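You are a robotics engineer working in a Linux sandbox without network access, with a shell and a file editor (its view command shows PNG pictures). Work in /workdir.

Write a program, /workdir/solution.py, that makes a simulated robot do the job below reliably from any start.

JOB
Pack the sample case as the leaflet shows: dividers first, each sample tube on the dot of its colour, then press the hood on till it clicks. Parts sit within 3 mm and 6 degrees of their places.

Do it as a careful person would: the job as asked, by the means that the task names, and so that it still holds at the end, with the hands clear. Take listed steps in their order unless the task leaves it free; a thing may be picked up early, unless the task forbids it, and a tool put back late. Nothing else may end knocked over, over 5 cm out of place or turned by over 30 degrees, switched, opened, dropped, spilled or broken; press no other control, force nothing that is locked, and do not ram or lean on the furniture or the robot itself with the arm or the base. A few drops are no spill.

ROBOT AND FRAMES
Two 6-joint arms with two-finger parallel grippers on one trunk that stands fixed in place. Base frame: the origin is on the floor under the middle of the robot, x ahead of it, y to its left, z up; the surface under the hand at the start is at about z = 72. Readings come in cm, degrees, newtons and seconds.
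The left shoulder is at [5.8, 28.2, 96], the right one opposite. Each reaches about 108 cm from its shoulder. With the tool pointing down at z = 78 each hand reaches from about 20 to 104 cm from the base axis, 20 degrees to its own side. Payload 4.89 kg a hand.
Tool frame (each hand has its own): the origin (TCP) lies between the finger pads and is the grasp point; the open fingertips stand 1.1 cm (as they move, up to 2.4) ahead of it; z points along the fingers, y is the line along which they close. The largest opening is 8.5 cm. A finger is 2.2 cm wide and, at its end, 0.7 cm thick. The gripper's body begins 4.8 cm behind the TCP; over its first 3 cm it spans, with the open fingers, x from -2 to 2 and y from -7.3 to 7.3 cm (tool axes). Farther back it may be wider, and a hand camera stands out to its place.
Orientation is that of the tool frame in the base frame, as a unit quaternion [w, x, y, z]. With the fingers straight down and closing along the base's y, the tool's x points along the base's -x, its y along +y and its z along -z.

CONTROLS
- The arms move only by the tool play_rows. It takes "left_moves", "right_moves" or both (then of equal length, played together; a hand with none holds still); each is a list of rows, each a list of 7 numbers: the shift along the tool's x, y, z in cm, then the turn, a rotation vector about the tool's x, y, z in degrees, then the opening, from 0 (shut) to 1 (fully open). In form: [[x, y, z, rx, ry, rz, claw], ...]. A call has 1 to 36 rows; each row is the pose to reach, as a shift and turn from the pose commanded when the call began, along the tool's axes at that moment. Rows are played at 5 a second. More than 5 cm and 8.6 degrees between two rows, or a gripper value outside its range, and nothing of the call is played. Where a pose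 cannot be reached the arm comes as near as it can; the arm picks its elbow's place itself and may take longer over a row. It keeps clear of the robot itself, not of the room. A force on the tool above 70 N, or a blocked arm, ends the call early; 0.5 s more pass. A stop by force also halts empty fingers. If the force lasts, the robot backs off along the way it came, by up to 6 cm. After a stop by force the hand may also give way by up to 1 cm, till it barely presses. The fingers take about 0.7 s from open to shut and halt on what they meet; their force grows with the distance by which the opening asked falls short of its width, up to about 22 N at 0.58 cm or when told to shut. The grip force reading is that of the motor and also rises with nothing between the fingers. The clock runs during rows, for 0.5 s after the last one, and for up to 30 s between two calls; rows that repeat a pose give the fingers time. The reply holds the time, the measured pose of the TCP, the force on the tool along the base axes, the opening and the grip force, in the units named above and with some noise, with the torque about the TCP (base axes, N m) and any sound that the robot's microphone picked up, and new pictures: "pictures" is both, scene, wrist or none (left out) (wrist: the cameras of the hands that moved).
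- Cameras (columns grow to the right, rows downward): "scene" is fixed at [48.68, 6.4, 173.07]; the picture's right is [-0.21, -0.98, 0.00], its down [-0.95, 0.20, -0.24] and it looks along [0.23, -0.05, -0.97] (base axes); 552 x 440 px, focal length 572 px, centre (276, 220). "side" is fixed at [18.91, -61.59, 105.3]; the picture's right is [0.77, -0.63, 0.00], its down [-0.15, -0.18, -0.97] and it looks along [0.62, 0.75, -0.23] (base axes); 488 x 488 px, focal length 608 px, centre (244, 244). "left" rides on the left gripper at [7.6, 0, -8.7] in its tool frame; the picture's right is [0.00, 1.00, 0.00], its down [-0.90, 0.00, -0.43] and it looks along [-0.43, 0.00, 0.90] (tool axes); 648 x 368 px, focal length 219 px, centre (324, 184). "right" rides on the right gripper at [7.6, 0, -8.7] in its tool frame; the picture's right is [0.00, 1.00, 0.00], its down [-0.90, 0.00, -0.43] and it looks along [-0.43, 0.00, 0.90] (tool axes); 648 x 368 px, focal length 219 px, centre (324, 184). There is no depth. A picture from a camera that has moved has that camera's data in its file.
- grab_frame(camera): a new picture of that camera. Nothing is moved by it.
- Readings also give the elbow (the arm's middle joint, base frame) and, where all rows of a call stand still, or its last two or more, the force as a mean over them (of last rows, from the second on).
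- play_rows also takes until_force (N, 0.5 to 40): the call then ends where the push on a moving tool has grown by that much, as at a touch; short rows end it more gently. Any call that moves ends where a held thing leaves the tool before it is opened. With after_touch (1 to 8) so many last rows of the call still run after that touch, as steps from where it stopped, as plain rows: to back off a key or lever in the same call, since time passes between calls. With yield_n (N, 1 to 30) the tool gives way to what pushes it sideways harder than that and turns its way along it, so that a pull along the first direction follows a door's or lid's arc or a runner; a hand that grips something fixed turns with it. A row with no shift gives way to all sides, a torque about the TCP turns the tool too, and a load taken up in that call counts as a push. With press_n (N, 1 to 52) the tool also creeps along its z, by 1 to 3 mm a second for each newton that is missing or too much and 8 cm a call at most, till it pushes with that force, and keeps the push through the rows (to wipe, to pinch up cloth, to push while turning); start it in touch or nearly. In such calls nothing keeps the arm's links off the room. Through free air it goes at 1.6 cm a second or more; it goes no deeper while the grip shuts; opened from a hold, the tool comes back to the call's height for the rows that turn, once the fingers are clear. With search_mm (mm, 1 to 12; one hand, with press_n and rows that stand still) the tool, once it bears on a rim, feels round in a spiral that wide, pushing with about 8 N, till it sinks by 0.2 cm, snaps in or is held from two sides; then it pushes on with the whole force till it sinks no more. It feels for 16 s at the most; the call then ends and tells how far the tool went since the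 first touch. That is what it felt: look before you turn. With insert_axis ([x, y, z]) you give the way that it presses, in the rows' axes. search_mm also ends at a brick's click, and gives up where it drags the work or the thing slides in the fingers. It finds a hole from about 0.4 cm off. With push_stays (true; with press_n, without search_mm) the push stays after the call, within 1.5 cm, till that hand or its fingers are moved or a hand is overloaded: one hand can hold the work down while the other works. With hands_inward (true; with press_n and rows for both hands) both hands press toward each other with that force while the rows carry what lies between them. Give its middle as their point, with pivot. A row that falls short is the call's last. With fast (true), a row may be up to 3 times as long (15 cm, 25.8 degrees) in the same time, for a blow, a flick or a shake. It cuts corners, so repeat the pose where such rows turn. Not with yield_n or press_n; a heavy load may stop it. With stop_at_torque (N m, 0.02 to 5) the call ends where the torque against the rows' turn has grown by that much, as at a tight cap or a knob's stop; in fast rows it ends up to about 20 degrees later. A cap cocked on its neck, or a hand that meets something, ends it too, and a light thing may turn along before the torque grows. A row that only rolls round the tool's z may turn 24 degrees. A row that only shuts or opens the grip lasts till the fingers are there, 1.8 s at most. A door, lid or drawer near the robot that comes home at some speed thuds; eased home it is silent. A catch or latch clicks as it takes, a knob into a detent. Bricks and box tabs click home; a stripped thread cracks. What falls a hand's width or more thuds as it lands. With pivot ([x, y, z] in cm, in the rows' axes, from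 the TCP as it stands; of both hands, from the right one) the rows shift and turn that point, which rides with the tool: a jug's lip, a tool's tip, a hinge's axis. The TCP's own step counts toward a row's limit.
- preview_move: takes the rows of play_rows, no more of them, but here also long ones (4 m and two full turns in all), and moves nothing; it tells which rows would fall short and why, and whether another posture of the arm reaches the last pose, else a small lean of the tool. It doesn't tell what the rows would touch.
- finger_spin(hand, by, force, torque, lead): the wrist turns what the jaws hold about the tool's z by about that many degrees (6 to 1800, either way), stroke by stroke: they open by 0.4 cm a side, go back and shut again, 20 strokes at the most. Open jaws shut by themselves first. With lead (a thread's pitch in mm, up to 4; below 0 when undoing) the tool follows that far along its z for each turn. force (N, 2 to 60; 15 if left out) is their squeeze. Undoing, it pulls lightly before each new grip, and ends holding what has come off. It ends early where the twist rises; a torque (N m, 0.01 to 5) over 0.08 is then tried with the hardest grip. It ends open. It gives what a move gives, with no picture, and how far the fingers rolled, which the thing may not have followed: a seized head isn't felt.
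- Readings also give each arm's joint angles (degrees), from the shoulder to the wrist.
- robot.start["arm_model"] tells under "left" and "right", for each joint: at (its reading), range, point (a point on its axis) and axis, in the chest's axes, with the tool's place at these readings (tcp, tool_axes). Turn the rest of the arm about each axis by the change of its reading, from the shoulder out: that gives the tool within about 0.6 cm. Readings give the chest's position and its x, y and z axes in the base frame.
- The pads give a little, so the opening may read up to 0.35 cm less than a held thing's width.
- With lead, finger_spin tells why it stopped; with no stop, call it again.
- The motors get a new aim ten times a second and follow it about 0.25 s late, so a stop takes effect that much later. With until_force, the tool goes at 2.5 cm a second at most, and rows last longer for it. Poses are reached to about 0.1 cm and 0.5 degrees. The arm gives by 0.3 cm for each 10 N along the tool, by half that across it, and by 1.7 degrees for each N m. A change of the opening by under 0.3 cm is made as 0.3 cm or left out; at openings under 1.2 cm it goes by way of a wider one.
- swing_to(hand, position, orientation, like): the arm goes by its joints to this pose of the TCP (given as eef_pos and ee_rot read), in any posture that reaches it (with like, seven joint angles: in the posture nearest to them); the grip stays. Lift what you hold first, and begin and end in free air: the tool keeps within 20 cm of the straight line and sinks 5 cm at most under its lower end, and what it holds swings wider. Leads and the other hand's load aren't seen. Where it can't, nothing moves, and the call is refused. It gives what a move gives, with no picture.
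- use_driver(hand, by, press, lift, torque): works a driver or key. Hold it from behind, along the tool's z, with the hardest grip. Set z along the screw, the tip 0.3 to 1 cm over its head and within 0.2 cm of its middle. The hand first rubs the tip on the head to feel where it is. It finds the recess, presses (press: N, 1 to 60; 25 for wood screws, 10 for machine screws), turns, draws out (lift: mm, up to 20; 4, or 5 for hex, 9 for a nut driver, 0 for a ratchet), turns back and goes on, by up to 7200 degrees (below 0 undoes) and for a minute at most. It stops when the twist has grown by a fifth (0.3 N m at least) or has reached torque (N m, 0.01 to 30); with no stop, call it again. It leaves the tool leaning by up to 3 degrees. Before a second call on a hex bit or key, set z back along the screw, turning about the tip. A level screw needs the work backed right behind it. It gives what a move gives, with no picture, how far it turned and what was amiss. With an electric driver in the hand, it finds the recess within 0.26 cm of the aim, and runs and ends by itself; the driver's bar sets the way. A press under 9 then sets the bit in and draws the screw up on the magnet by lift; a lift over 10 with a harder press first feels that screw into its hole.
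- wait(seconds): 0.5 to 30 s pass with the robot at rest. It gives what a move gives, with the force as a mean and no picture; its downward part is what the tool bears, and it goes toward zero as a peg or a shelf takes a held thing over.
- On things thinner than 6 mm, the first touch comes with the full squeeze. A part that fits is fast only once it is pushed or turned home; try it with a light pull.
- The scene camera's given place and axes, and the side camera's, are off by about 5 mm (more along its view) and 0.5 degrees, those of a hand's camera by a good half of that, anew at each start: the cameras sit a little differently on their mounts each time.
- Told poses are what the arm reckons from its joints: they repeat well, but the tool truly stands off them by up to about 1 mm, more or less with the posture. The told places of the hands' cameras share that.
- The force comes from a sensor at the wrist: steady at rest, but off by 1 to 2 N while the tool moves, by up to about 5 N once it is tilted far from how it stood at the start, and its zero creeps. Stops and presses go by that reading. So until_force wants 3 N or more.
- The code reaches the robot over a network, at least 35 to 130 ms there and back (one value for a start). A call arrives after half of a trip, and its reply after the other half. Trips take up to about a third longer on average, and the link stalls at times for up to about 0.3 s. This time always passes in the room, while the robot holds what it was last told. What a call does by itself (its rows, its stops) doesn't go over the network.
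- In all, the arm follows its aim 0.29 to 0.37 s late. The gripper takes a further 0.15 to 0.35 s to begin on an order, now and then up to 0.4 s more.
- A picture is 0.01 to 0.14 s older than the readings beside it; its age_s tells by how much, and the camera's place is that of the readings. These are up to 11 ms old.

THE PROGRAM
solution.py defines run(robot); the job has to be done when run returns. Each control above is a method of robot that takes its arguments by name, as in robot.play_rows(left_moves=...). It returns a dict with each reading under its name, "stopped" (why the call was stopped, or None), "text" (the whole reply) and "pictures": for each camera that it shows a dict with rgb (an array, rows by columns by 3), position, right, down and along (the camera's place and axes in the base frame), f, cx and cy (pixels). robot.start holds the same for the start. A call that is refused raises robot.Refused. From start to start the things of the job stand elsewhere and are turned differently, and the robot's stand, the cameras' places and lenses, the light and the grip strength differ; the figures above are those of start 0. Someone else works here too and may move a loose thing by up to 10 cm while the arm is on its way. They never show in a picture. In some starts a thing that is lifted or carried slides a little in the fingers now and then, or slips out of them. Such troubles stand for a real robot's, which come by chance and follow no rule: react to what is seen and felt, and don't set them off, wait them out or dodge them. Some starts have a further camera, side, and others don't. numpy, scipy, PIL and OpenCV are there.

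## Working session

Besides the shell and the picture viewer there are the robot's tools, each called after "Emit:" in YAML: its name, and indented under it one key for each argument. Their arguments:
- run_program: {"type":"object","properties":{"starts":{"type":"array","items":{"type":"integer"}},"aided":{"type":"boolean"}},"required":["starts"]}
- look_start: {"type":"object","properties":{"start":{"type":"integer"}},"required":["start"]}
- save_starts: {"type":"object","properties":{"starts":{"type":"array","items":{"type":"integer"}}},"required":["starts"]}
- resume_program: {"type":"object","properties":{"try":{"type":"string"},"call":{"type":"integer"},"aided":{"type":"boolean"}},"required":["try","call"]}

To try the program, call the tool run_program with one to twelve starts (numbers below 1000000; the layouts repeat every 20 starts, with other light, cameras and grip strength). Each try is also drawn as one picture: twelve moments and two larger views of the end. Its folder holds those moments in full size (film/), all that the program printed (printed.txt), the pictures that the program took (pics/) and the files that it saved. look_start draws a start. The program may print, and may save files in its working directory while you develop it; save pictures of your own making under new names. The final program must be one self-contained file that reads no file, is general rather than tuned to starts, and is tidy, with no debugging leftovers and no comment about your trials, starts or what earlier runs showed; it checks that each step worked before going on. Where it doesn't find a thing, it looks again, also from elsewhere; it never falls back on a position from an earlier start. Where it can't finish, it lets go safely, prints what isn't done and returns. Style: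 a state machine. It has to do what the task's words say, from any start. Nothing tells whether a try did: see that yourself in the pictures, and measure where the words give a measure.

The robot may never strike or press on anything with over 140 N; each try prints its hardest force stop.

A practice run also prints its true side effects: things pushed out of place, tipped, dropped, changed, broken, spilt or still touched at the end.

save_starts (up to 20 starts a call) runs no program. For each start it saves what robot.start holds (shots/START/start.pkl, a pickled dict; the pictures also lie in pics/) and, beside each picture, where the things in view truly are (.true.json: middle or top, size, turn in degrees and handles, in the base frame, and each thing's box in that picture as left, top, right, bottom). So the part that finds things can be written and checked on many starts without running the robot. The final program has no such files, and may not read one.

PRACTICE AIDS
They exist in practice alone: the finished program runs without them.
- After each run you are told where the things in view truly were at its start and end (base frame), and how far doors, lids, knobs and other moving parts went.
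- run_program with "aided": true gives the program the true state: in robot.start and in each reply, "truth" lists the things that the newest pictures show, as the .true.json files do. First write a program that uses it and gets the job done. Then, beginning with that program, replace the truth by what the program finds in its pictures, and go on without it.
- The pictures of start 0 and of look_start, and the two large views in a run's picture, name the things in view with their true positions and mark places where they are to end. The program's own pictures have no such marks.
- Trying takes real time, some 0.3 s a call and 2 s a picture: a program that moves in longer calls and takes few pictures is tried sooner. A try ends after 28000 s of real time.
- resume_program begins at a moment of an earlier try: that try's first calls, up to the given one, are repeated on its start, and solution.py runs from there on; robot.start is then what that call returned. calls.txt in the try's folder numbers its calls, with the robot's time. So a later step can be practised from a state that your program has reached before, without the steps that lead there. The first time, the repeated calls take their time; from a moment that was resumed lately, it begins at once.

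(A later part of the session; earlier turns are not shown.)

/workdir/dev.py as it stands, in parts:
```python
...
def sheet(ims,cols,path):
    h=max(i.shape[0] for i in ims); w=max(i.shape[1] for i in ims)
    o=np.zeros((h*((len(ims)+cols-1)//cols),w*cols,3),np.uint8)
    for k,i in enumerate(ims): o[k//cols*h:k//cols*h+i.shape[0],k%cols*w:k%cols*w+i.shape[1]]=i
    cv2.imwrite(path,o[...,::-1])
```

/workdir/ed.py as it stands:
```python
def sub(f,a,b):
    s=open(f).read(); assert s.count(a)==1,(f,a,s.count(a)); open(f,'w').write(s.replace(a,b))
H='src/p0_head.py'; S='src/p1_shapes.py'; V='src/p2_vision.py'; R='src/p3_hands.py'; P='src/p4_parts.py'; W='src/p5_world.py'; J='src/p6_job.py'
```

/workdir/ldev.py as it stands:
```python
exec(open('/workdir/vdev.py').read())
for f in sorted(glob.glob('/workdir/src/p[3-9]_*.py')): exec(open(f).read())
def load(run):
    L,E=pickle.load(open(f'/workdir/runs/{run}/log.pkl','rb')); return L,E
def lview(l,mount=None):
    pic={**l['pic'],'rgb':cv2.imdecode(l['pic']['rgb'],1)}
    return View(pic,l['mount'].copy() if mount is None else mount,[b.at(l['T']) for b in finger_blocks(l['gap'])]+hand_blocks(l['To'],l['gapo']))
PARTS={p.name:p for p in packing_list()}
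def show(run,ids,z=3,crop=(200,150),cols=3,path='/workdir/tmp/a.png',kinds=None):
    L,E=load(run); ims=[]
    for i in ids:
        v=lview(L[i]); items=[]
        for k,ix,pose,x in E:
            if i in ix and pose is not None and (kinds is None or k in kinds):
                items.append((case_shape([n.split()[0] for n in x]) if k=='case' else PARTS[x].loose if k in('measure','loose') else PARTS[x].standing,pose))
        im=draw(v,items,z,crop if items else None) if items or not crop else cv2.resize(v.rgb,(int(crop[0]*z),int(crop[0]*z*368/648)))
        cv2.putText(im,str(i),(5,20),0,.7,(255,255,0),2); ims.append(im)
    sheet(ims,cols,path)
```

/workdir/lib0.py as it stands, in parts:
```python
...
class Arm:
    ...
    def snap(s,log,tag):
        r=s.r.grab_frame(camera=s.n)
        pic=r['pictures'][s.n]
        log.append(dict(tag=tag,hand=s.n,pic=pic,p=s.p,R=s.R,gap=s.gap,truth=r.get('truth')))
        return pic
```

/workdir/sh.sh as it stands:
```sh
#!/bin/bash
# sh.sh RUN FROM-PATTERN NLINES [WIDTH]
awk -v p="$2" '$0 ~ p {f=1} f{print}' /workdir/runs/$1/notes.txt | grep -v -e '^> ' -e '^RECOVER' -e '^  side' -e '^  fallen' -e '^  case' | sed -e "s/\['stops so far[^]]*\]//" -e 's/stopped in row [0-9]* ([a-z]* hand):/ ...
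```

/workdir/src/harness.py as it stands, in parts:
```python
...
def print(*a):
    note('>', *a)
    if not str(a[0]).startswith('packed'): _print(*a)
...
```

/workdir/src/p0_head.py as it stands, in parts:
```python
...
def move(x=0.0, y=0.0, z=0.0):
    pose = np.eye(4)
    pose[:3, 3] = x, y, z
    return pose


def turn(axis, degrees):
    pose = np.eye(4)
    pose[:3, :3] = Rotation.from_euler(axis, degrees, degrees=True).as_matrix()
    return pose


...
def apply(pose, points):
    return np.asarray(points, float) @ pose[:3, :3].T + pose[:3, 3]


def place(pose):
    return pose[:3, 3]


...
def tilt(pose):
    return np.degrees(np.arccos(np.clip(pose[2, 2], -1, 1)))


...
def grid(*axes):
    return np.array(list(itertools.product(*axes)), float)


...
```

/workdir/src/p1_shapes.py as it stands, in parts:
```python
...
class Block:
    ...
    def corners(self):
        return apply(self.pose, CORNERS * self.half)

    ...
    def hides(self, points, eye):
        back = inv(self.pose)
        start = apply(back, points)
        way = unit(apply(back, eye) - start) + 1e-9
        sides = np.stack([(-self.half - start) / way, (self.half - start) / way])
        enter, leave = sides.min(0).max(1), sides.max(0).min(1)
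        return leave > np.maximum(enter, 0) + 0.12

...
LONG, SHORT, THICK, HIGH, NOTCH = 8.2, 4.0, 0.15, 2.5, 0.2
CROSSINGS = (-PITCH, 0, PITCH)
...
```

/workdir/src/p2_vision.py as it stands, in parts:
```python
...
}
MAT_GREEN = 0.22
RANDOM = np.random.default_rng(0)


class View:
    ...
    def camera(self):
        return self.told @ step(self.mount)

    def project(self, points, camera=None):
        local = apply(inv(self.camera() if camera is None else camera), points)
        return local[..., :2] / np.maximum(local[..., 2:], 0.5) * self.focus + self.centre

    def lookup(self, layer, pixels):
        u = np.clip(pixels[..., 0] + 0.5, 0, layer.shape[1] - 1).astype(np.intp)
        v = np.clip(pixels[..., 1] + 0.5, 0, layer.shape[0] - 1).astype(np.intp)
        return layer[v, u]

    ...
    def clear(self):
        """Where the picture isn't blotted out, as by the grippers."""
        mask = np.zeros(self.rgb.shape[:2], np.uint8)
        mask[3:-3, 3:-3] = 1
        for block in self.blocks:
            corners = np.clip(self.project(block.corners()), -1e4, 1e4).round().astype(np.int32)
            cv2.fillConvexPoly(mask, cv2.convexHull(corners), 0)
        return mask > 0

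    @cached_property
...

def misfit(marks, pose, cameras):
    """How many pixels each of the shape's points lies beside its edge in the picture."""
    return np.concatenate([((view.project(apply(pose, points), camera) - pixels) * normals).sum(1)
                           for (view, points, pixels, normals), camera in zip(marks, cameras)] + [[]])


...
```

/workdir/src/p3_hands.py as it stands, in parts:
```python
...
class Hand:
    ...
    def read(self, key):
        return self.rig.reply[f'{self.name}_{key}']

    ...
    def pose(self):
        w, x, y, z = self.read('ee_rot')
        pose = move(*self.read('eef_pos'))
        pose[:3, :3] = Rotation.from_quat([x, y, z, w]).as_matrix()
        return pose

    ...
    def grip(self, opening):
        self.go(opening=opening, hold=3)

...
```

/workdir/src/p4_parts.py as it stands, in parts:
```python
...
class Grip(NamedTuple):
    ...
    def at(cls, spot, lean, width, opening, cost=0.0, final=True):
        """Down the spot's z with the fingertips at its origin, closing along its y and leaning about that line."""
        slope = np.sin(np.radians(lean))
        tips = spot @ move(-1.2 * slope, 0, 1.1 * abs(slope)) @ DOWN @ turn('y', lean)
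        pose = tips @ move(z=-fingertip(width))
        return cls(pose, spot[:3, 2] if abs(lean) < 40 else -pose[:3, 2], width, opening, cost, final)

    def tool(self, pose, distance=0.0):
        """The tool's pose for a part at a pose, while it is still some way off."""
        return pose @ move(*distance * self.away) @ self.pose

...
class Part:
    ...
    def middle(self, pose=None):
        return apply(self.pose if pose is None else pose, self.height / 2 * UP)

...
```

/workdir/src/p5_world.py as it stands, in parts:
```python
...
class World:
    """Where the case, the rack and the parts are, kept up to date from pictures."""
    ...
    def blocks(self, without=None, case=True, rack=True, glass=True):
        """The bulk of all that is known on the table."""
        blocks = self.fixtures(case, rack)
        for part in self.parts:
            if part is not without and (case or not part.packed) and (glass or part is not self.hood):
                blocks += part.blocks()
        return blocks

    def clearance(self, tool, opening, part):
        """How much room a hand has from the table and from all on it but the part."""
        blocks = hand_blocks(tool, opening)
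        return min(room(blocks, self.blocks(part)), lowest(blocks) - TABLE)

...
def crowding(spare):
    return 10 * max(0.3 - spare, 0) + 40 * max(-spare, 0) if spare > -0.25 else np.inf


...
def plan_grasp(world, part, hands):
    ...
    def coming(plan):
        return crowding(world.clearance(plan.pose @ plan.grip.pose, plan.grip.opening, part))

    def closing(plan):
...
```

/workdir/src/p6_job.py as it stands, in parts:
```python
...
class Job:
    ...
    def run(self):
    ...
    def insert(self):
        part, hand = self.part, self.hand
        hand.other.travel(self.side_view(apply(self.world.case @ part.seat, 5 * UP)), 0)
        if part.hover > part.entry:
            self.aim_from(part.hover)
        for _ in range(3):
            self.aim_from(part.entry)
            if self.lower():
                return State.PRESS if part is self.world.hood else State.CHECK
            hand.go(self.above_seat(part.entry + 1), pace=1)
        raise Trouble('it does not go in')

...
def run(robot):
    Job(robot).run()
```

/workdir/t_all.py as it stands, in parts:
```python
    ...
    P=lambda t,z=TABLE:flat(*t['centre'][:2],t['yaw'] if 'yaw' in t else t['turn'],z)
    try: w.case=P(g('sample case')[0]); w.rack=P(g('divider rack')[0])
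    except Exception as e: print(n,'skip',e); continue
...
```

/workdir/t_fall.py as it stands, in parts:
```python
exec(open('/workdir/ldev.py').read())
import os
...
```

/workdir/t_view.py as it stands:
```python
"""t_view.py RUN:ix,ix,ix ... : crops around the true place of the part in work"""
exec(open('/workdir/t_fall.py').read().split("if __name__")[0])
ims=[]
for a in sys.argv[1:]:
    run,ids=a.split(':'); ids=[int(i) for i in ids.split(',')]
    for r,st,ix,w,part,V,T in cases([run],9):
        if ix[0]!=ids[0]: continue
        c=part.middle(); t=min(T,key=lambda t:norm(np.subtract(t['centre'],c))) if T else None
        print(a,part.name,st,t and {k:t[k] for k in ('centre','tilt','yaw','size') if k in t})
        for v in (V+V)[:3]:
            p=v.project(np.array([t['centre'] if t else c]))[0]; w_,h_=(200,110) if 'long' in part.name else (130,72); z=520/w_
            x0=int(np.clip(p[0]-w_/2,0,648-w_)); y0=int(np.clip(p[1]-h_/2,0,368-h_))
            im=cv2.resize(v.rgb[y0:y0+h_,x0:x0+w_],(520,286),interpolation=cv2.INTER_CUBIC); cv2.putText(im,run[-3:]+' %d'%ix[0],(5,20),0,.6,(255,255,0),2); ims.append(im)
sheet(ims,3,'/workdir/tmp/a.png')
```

View /workdir/tmp/a.png

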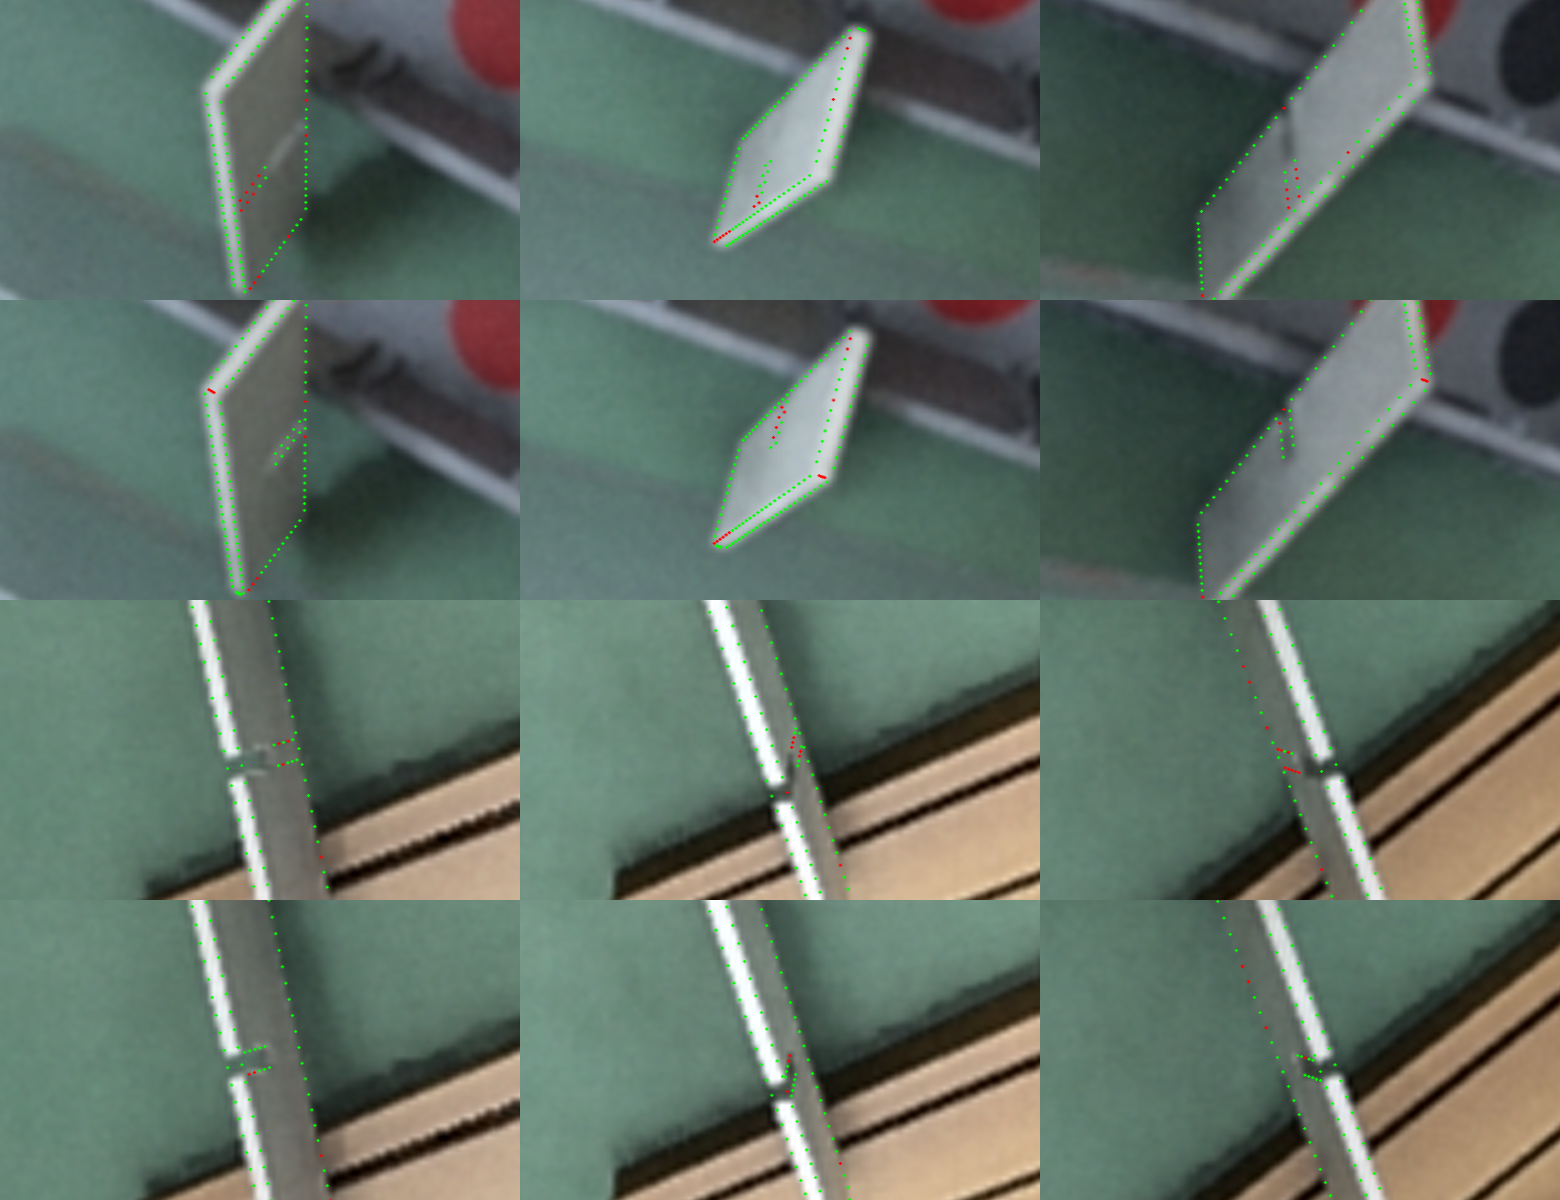

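```bash
cd /workdir && cat > tmp/x.py <<'EOF'
exec(open('/workdir/ldev.py').read())
L,E=load('024_start145'); ims=[]
for i in (69,75,78,79,80,81,82,85,87):
    l=L[i]; v=lview(l); T=[t for t in l['truth'] if 'divider' in t['name'] and 'rack' not in t['name'] or t['name']=='sample case']
    print(i,l['call'],[(t['name'][:6],t['centre'],t['tilt']) for t in T if t['centre'][1]>0])
    c=[t for t in T if t['name']=='sample case'][0]['centre']; p=v.project(np.array([c]))[0]; w_,h_=260,148
    x0=int(np.clip(p[0]-w_/2,0,648-w_)); y0=int(np.clip(p[1]-h_/2,0,368-h_))
    im=cv2.resize(v.rgb[y0:y0+h_,x0:x0+w_],(520,296),interpolation=cv2.INTER_CUBIC); cv2.putText(im,str(i),(5,20),0,.6,(255,255,0),2); ims.append(im)
sheet(ims,3,'/workdir/tmp/a.png')
EOF
python tmp/x.py
```

```text
69 156 [('sample', [68.7, 17.3, 73.5], 0), ('long d', [68.7, 17.3, 73.7], 0), ('short ', [69.2, 21.5, 73.7], 0), ('short ', [68.8, 17.3, 75.1], 18)]
75 162 [('sample', [68.7, 17.3, 73.5], 0), ('long d', [68.7, 17.3, 73.7], 0), ('short ', [69.2, 21.5, 73.7], 0), ('short ', [68.8, 17.3, 75.1], 18)]
78 165 [('sample', [68.7, 17.3, 73.5], 0), ('long d', [68.7, 17.3, 73.7], 0), ('short ', [69.2, 21.5, 73.7], 0), ('short ', [68.8, 17.3, 75.1], 18)]
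79 166 [('sample', [68.7, 17.3, 73.5], 0), ('long d', [68.7, 17.3, 73.7], 0), ('short ', [69.2, 21.5, 73.7], 0), ('short ', [68.8, 17.3, 75.1], 18)]
80 167 [('sample', [68.7, 17.3, 73.5], 0), ('long d', [68.7, 17.3, 73.7], 0), ('short ', [69.2, 21.5, 73.7], 0), ('short ', [68.8, 17.3, 75.1], 18)]
81 169 [('sample', [68.7, 17.3, 73.5], 0), ('long d', [68.7, 17.3, 73.7], 0), ('short ', [69.2, 21.5, 73.7], 0), ('short ', [68.8, 17.3, 75.1], 18)]
82 174 [('sample', [68.7, 17.0, 73.5], 0), ('long d', [68.7, 17.0, 75.1], 9), ('short ', [69.3, 21.2, 74.5], 2), ('short ', [68.7, 17.3, 82.3], 1)]
85 182 [('sample', [68.7, 17.0, 73.5], 0), ('long d', [68.6, 17.0, 75.2], 8), ('short ', [69.3, 21.2, 74.5], 2), ('short ', [68.7, 17.0, 82.3], 1)]
87 186 [('sample', [68.7, 17.0, 73.5], 0), ('long d', [68.7, 17.0, 75.1], 9), ('short ', [69.3, 21.2, 74.5], 2), ('short ', [68.8, 17.0, 76.6], 1)]
```

View /workdir/tmp/a.png

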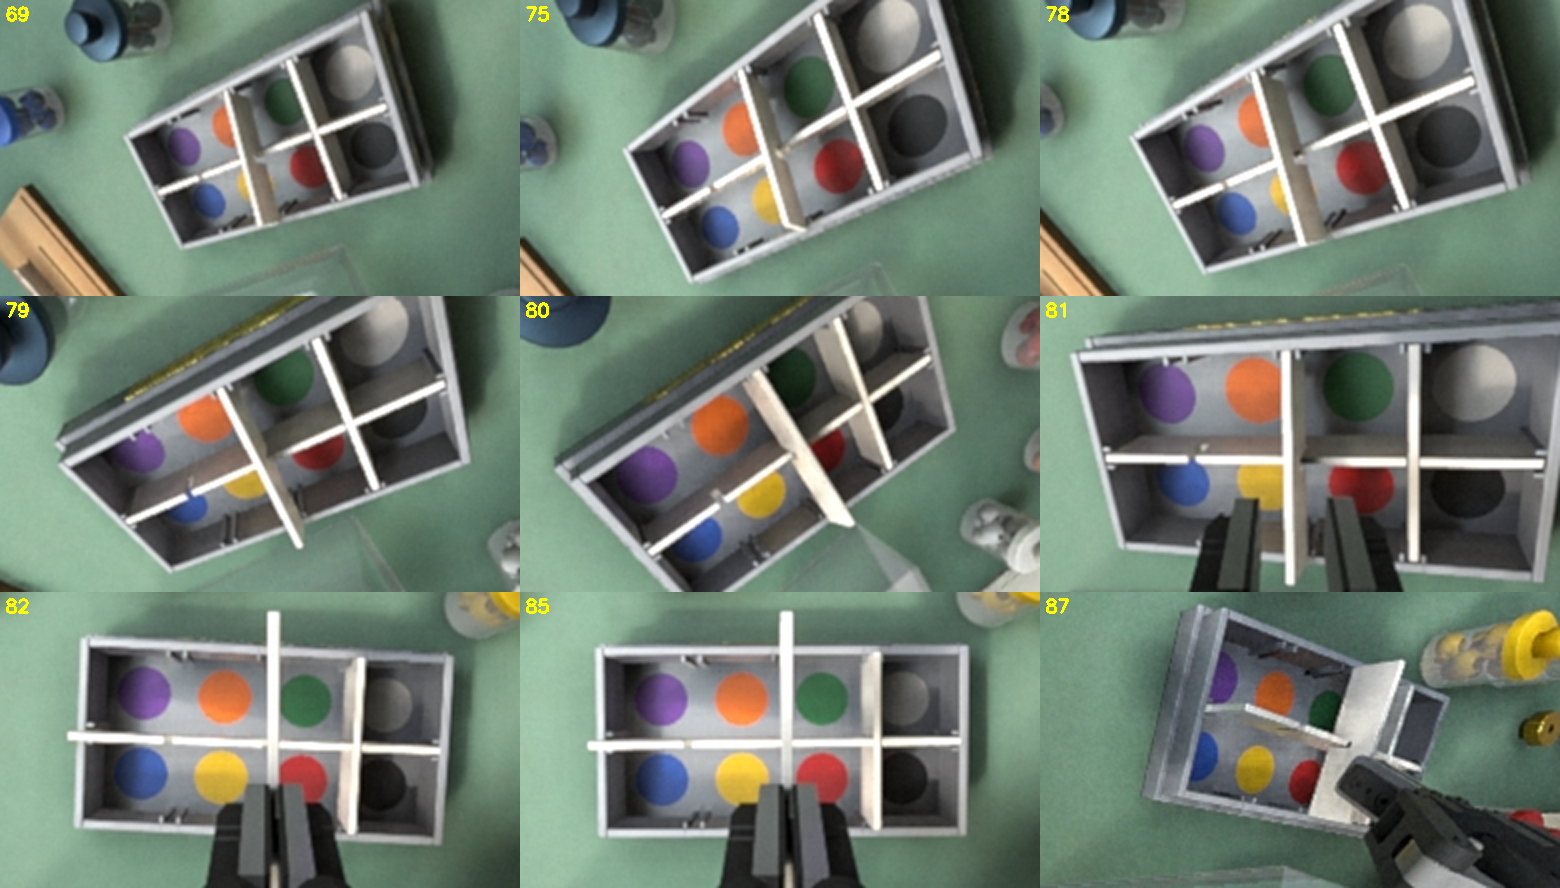

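```bash
cd /workdir && ./sh.sh 024_start141 'FORCED DROP first' 44 | grep -e '#' -e TROUBLE -e refine | cut -c1-130; cat > tmp/x.py <<'EOF'
exec(open('/workdir/ldev.py').read())
L,E=load('024_start141')
print([(i,round(lview(l).clear.mean(),2),l['state']) for i,l in enumerate(L) if lview(l).clear.mean()<.5])
EOF
python tmp/x.py; grep -h -A400 'TROUBLE it does not go in' runs/0*/notes.txt | grep -e TROUBLE -e '> packed' -e '^PICK' | cut -c1-30 | tr '\n' ';' | sed 's/TROUBLE /!/g; s/it does not go in/NOGO/g' | cut -c1-1500; python t_view.py 024_start141:39 024_start141:46 024_start128:38
```

```text
SEEK first short right #72 t=216
LOCATE first short right #75 t=223
PICK first short right #79 t=242
  refine first short [44] .92+.80 err[-0.05  0.08 -0.05] tilt 90.4/91
   #83 r [55.38  0.08 77.45] F [0.8, 0.7, -0.6] gap 3.39  force was asked; the commande []
TROUBLE the fingers met something
SEEK first short right #84 t=264
LOCATE first short right #88 t=273
PICK first short left #93 t=303
  refine first short [51] .98+.84 err[0.07 0.08 0.  ] tilt 91.4/91
   #97 l [55.63  0.08 77.53] F [0.9, 0.8, 0.8] gap 3.44  force was asked; the commanded []
TROUBLE the fingers met something
SEEK first short left #98 t=324
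LOCATE first short left #103 t=337
PICK first short right #107 t=363
  refine first short [58] .95+.81 err[-0.13  0.06 -0.06] tilt 90.5/92
   #111 r [55.47 -0.04 77.44] F [0.8, 0.3, 0.2] gap 3.39  force was asked; the commande []
TROUBLE the fingers met something
SEEK first short right #112 t=391
LOCATE first short right #116 t=400
PICK first short left #121 t=430
  refine first short [65] .86+.82 err[-0.01  0.1  -0.02] tilt 91.2/92
HAND_OVER first short left #127 t=459
CARRY first short right #140 t=482
INSERT first short right #142 t=490
[(49, np.float64(0.0), 'locate'), (63, np.float64(0.0), 'locate')]
!NOGO;!it is nowhere in sight;!NOGO;!the left hand did not ;!the left hand did not ;!the left hand did not ;!the left hand did not ;!NOGO;!its seat is out of rea;!its seat is out of rea;PICK third short divider right;!the case is not where ;!the case is not where ;!the case is not in sig;PICK third short divider right;!it is no longer there;!NOGO;!something is in the wa;!its seat is out of rea;PICK long divider left #176 t=;> packed the long divider;PICK first short divider right;PICK first short divider right;> packed the first short divid;PICK second short divider left;PICK second short divider righ;> packed the second short divi;PICK third short divider left ;PICK third short divider right;> packed the third short divid;!NOGO;!NOGO;!NOGO;PICK second short divider left;!NOGO;!NOGO;!NOGO;!NOGO;!NOGO;PICK first short divider left ;!something is in the wa;!NOGO;!NOGO;PICK second short divider left;!it is no longer there;
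024_start128:38 first short divider seek {'centre': [66.6, -8.6, 74.4], 'tilt': 16, 'yaw': 13.0, 'size': [8.0, 0.3, 2.5]}
```

View /workdir/tmp/a.png

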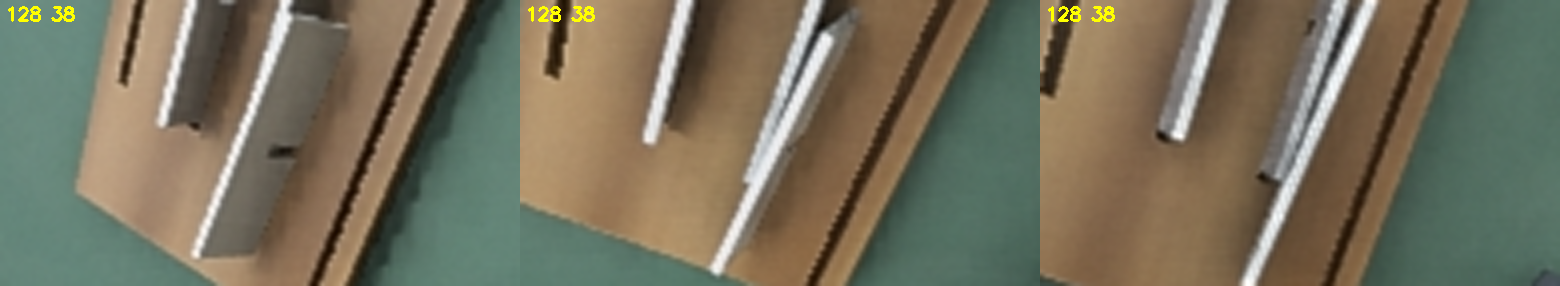

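```bash
cd /workdir && cat > tmp/x.py <<'EOF'
exec(open('/workdir/ldev.py').read())
L,E=load('024_start141'); ims=[]
for i in (41,42,44):
    l=L[i]; v=lview(l); T=[t for t in l['truth'] if 'divider' in t['name'] and 'rack' not in t['name'] or t['name']=='sample case']
    print(i,l['call'],[(t['name'][:6],t['centre'],t['tilt'],t['yaw']) for t in T if t['centre'][1]>-5],place(l['T']))
    c=[t for t in T if t['name']=='sample case'][0]['centre']; p=v.project(np.array([c]))[0]; w_,h_=260,148
    x0=int(np.clip(p[0]-w_/2,0,648-w_)); y0=int(np.clip(p[1]-h_/2,0,368-h_))
    im=cv2.resize(v.rgb[y0:y0+h_,x0:x0+w_],(520,296),interpolation=cv2.INTER_CUBIC); cv2.putText(im,str(i),(5,20),0,.6,(255,255,0),2); ims.append(im)
sheet(ims,3,'/workdir/tmp/a.png')
S=pickle.load(open('runs/024_start141/snap.pkl','rb'))[79]
w=World(); w.case,w.rack=S['case'],S['rack']
for p in w.parts: p.pose,p.packed,p.inspected,lo=S['parts'][p.name]; p.shape=p.loose if lo else p.standing
print(w.parts[1].pose.round(2)); print(L[44]['T'].round(2))
for i in (49,63):
    v=lview(L[i]); print([apply(inv(v.camera()),b.corners())[:,2].max().round() for b in v.blocks])
EOF
python tmp/x.py; grep -n '#8[0-3] ' runs/024_start141/notes.txt | cut -c1-260
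```

```text
41 77 [('sample', [58.2, 1.4, 73.5], 0, 15.0), ('long d', [58.2, 1.4, 73.7], 0, 15.0), ('short ', [56.1, -2.8, 75.0], 91, 103.0)] [61.75 -1.81 86.26]
42 78 [('sample', [58.2, 1.4, 73.5], 0, 15.0), ('long d', [58.2, 1.4, 73.7], 0, 15.0), ('short ', [56.1, -2.8, 75.0], 91, 103.0)] [55.03 -0.8  87.38]
44 81 [('sample', [58.2, 1.4, 73.5], 0, 15.0), ('long d', [58.2, 1.4, 73.7], 0, 15.0), ('short ', [56.1, -2.8, 75.0], 91, 103.0)] [55.2   1.07 78.87]
[[-0.19 -0.13  0.97 54.84]
 [ 0.79  0.56  0.23 -3.  ]
 [-0.58  0.82 -0.01 74.95]
 [ 0.    0.    0.    1.  ]]
[[-0.23  0.97  0.03 55.2 ]
 [ 0.96  0.23 -0.17  1.07]
 [-0.17 -0.01 -0.98 78.87]
 [ 0.    0.    0.    1.  ]]
[np.float64(8.0), np.float64(13.0), np.float64(11.0), np.float64(9.0), np.float64(8.0), np.float64(13.0), np.float64(11.0), np.float64(9.0), np.float64(8.0), np.float64(-32.0), np.float64(-35.0), np.float64(-35.0), np.float64(-37.0), np.float64(-38.0), np.float64(-28.0), np.float64(-28.0), np.float64(-29.0), np.float64(-29.0), np.float64(-34.0), np.float64(-38.0), np.float64(-36.0)]
[np.float64(8.0), np.float64(13.0), np.float64(11.0), np.float64(9.0), np.float64(8.0), np.float64(13.0), np.float64(11.0), np.float64(9.0), np.float64(8.0), np.float64(-32.0), np.float64(-35.0), np.float64(-35.0), np.float64(-37.0), np.float64(-38.0), np.float64(-28.0), np.float64(-28.0), np.float64(-29.0), np.float64(-29.0), np.float64(-34.0), np.float64(-39.0), np.float64(-36.0)]
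76:   #83 r [55.38  0.08 77.45] F [0.8, 0.7, -0.6] T [-0.14, 0.05, -0.02] gap 3.39 stopped in row 7 (right hand): force was asked; the commande []
79:RECOVER first short divider right #83 t=262
```

View /workdir/tmp/a.png

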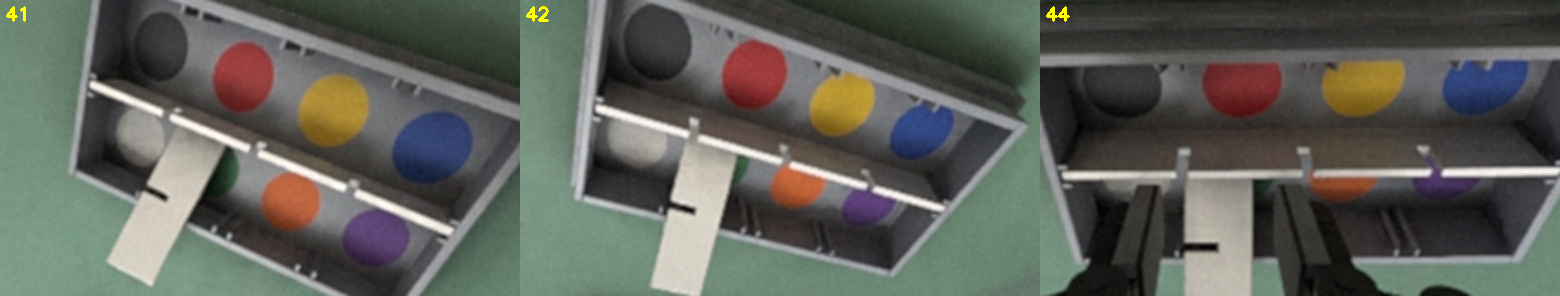

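```bash
cd /workdir && python - <<'EOF'
exec(open('ed.py').read())
sub(V,'''        for block in self.blocks:
            corners = np.clip(self.project(block.corners()), -1e4, 1e4).round().astype(np.int32)
            cv2.fillConvexPoly(mask, cv2.convexHull(corners), 0)
''','''        for block in self.blocks:
            if apply(inv(self.camera()), block.corners())[:, 2].max() > 0.5:
                corners = np.clip(self.project(block.corners()), -1e4, 1e4).round().astype(np.int32)
                cv2.fillConvexPoly(mask, cv2.convexHull(corners), 0)
''')
sub(W,'''        return crowding(world.clearance(plan.pose @ plan.grip.pose, plan.grip.opening, part))
''','''        tools = [plan.grip.tool(plan.pose, distance) for distance in (0, 1.3, 2.6)]
        return crowding(min(world.clearance(tool, plan.grip.opening, part) for tool in tools))
''')
sub(V,'''def misfit(marks, pose, cameras):''','''def notching(points, along, views, others):
    """How plainly some points differ from what lies to both sides of them; middling where they can't be seen."""
    total, count = 3 * FAINT, 3
    for view in views:
        pixels = view.project(points + np.reshape((-0.55, -0.1, 0, 0.1, 0.55), (5, 1, 1)) * along)
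        seen = view.lookup(view.clear, pixels).all(0) & (norm(pixels[0] - pixels[-1], axis=1) > 4)
        for block in others:
            seen[seen] = ~block.hides(points[seen], place(view.camera()))
        left, *middles, right = view.lookup(view.tones, pixels[:, seen])
        contrast = norm(middles - (left + right) / 2, axis=2) - norm(left - right, axis=1) / 2
        total, count = total + np.clip(contrast, 0, 0.3).sum(1).max(), count + seen.sum()
    return total / count


def misfit(marks, pose, cameras):''')
sub(V,'''MAT_GREEN = 0.22
''','''MAT_GREEN = 0.22
FAINT = 0.06
''')
EOF
cat > t_notch.py <<'EOF'
exec(open('/workdir/ldev.py').read())
import os
cv2.setNumThreads(1)
from multiprocessing import Pool
def pts(part):
    xs,zs=(CROSSINGS,HIGH-np.array((0.03,0.3,0.55,0.8))) if part.half==LONG else ([0],(0.03,0.3,0.55,0.8))
    return grid(xs,[0],zs)
def one(run):
    out=[]
    if not os.path.exists(f'/workdir/runs/{run}/log.pkl'): return out
    L,E=load(run); S=pickle.load(open(f'/workdir/runs/{run}/snap.pkl','rb')); seen=set()
    for k,ix,pose,x in E:
        if k not in('find','loose') or pose is None or 'divider' not in x or not 2<=len(ix)<=3 or tuple(ix) in seen: continue
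        seen.add(tuple(ix)); st=L[ix[0]]['state']; s=S[max(c for c in S if c<L[ix[0]]['call'])]
        if not isinstance(s['parts'],dict) or st=='check': continue
        w=World(); w.case,w.rack=s['case'],s['rack']; w.parts[:]=[p for p in w.parts if p.name in s['parts']]
        for p in w.parts: p.pose,p.packed,p.inspected,lo=s['parts'][p.name]; p.shape=p.loose if lo else p.standing
        part=[p for p in w.parts if p.name==x][0]
        T=[t for i in ix for t in (L[i]['truth'] or []) if t['name'].endswith('divider')]
        if not T: continue
        t=min(T[::-1],key=lambda t:round(norm(part.middle(pose)-t['centre']),1))
        if norm(part.middle(pose)-t['centre'])>.5: continue
        flip=pose@move(z=HIGH)@turn('x',180)
        if abs(t['tilt']-90)>6 and abs(tilt(flip)-t['tilt'])<abs(tilt(pose)-t['tilt']): pose,flip=flip,pose
        V=[lview(L[i]) for i in ix]; O=w.blocks(part,glass=False)
        out.append((run[-3:],ix[0],st,x[:5],t['tilt'],*[notching(apply(p,pts(part)),p[:3,0],V,O) for p in (pose,flip)]))
    return out
runs=[d.split('/')[-1] for a in sys.argv[1:] for d in sorted(glob.glob(f'/workdir/runs/{a}*'))]
with Pool(2) as p: R=sum(p.map(one,runs,1),[])
for st in ('seek','locate','hand_over','insert'):
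    r=[x for x in R if x[2]==st]; a=np.array([x[5:] for x in r])
    print(st,len(r),'right',np.percentile(a[:,0],(0,2,10,50)),'wrong',np.percentile(a[:,1],(50,90,98,100)),'diff',np.percentile(a[:,0]-a[:,1],(0,2,10,50)).round(3)*100)
    print('   ',' '.join('%s:%d/%s/%d/%.2f/%.2f'%(x[0],x[1],x[3],*x[4:]) for x in sorted(r,key=lambda x:x[5]-x[6])[:8]))
EOF
python t_notch.py 021 023 024
```

```text
seek 71 right [0.03 0.06 0.08 0.18] wrong [0.04 0.07 0.08 0.09] diff [-2.7  0.8  3.  14.1]
    142:57/secon/11/0.03/0.06 136:69/first/11/0.06/0.05 128:38/first/16/0.06/0.05 128:60/secon/0/0.09/0.07 145:75/secon/18/0.06/0.04 136:59/first/9/0.07/0.04 136:93/first/11/0.06/0.03 120:61/secon/0/0.08/0.05
locate 180 right [0.02 0.04 0.09 0.14] wrong [0.04 0.11 0.14 0.18] diff [-3.8  0.1  4.3  9.2]
    136:48/first/11/0.06/0.10 142:60/secon/11/0.04/0.05 143:45/first/39/0.02/0.03 142:69/third/8/0.05/0.05 143:48/first/39/0.03/0.03 128:63/secon/0/0.09/0.09 143:54/first/39/0.04/0.03 145:101/secon/13/0.05/0.03
hand_over 51 right [0.06 0.07 0.1  0.13] wrong [0.02 0.06 0.07 0.08] diff [ 2.   4.3  8.2 10.5]
    143:60/first/95/0.06/0.04 143:58/first/95/0.07/0.03 126:126/third/46/0.08/0.02 140:49/first/50/0.09/0.02 120:51/first/55/0.09/0.02 126:72/secon/45/0.10/0.02 129:66/secon/48/0.11/0.02 145:57/first/54/0.10/0.02
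insert 118 right [0.03 0.03 0.09 0.13] wrong [0.02 0.08 0.11 0.14] diff [-1.6  0.   6.  10.8]
    132:75/third/180/0.03/0.05 138:55/third/1/0.03/0.03 121:64/secon/0/0.03/0.03 129:69/secon/0/0.03/0.03 138:47/secon/0/0.03/0.03 132:38/first/0/0.03/0.03 121:49/first/0/0.04/0.03 129:84/third/1/0.06/0.03
```

```bash
cd /workdir && python - <<'EOF'
exec(open('ed.py').read())
s=open(V).read(); i=s.index('def notching'); j=s.index('def misfit')
s=s[:i]+'''def notching(points, along, views, others):
    """How plainly some points differ from what lies to both sides of them; middling where they can't be seen."""
    total, count = 3 * FAINT, 3
    for view in views:
        pixels = view.project(points + np.reshape((-0.6, -0.2, -0.1, 0, 0.1, 0.2, 0.6), (-1, 1, 1)) * along)
        seen = view.lookup(view.clear, pixels).all(0) & (norm(pixels[0] - pixels[-1], axis=1) > 4)
        for block in others:
            seen[seen] = ~block.hides(points[seen], place(view.camera()))
        if seen.any():
            left, *middles, right = cv2.remap(view.tones, pixels[:, seen].astype(np.float32), None, cv2.INTER_LINEAR)
            contrast = norm(middles - (left + right) / 2, axis=2) - norm(left - right, axis=1) / 2
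            total, count = total + np.clip(contrast, 0, 0.3).sum(1).max(), count + seen.sum()
    return total / count


'''+s[j:]
open(V,'w').write(s)
s=open('t_notch.py').read()
s=s.replace('''    xs,zs=(CROSSINGS,HIGH-np.array((0.03,0.3,0.55,0.8))) if part.half==LONG else ([0],(0.03,0.3,0.55,0.8))
    return grid(xs,[0],zs)''','''    xs,e,zs=(CROSSINGS,HIGH,HIGH-np.array((0.3,0.55,0.8,1.05))) if part.half==LONG else ([0],0,(0.3,0.55,0.8,1.05))
    return np.vstack([grid(xs,(-THICK,THICK),zs),grid(xs,(-.03,.03),[e])])''').replace("p[:3,0],V,O)","p[:3,0],V,O+[b.at(p) for b in part.loose.blocks])")
open('t_notch.py','w').write(s)
EOF
python t_notch.py 021 023 024
```

```text
seek 71 right [0.02 0.06 0.12 0.19] wrong [0.02 0.04 0.08 0.09] diff [-1.9  2.7  9.1 15.3]
    142:57/secon/11/0.02/0.04 136:59/first/9/0.06/0.04 143:51/first/39/0.06/0.02 120:61/secon/0/0.09/0.02 145:75/secon/18/0.12/0.04 127:57/secon/0/0.11/0.03 121:56/secon/0/0.10/0.02 124:23/long /0/0.15/0.06
locate 180 right [0.03 0.05 0.11 0.18] wrong [0.03 0.09 0.13 0.14] diff [-2.7  1.6  7.5 12.5]
    142:69/third/8/0.04/0.07 145:101/secon/13/0.06/0.06 126:110/third/11/0.03/0.04 142:60/secon/11/0.03/0.03 143:45/first/39/0.05/0.02 120:64/secon/0/0.07/0.03 143:54/first/39/0.06/0.01 143:48/first/39/0.07/0.02
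hand_over 51 right [0.04 0.04 0.11 0.16] wrong [0.02 0.04 0.05 0.13] diff [-0.8 -0.4  8.8 13.1]
    143:60/first/95/0.04/0.05 143:58/first/95/0.04/0.04 124:55/long /85/0.06/0.02 143:30/long /51/0.07/0.01 120:51/first/55/0.10/0.02 120:32/long /50/0.14/0.05 129:66/secon/48/0.11/0.02 140:49/first/50/0.11/0.02
insert 118 right [0.02 0.03 0.09 0.18] wrong [0.03 0.05 0.07 0.1 ] diff [-7.5  0.4  5.9 14.7]
    132:75/third/180/0.02/0.10 132:38/first/0/0.03/0.03 138:47/secon/0/0.04/0.04 129:69/secon/0/0.03/0.02 121:64/secon/0/0.06/0.05 141:108/secon/180/0.06/0.04 129:84/third/1/0.07/0.04 121:49/first/0/0.07/0.04
```

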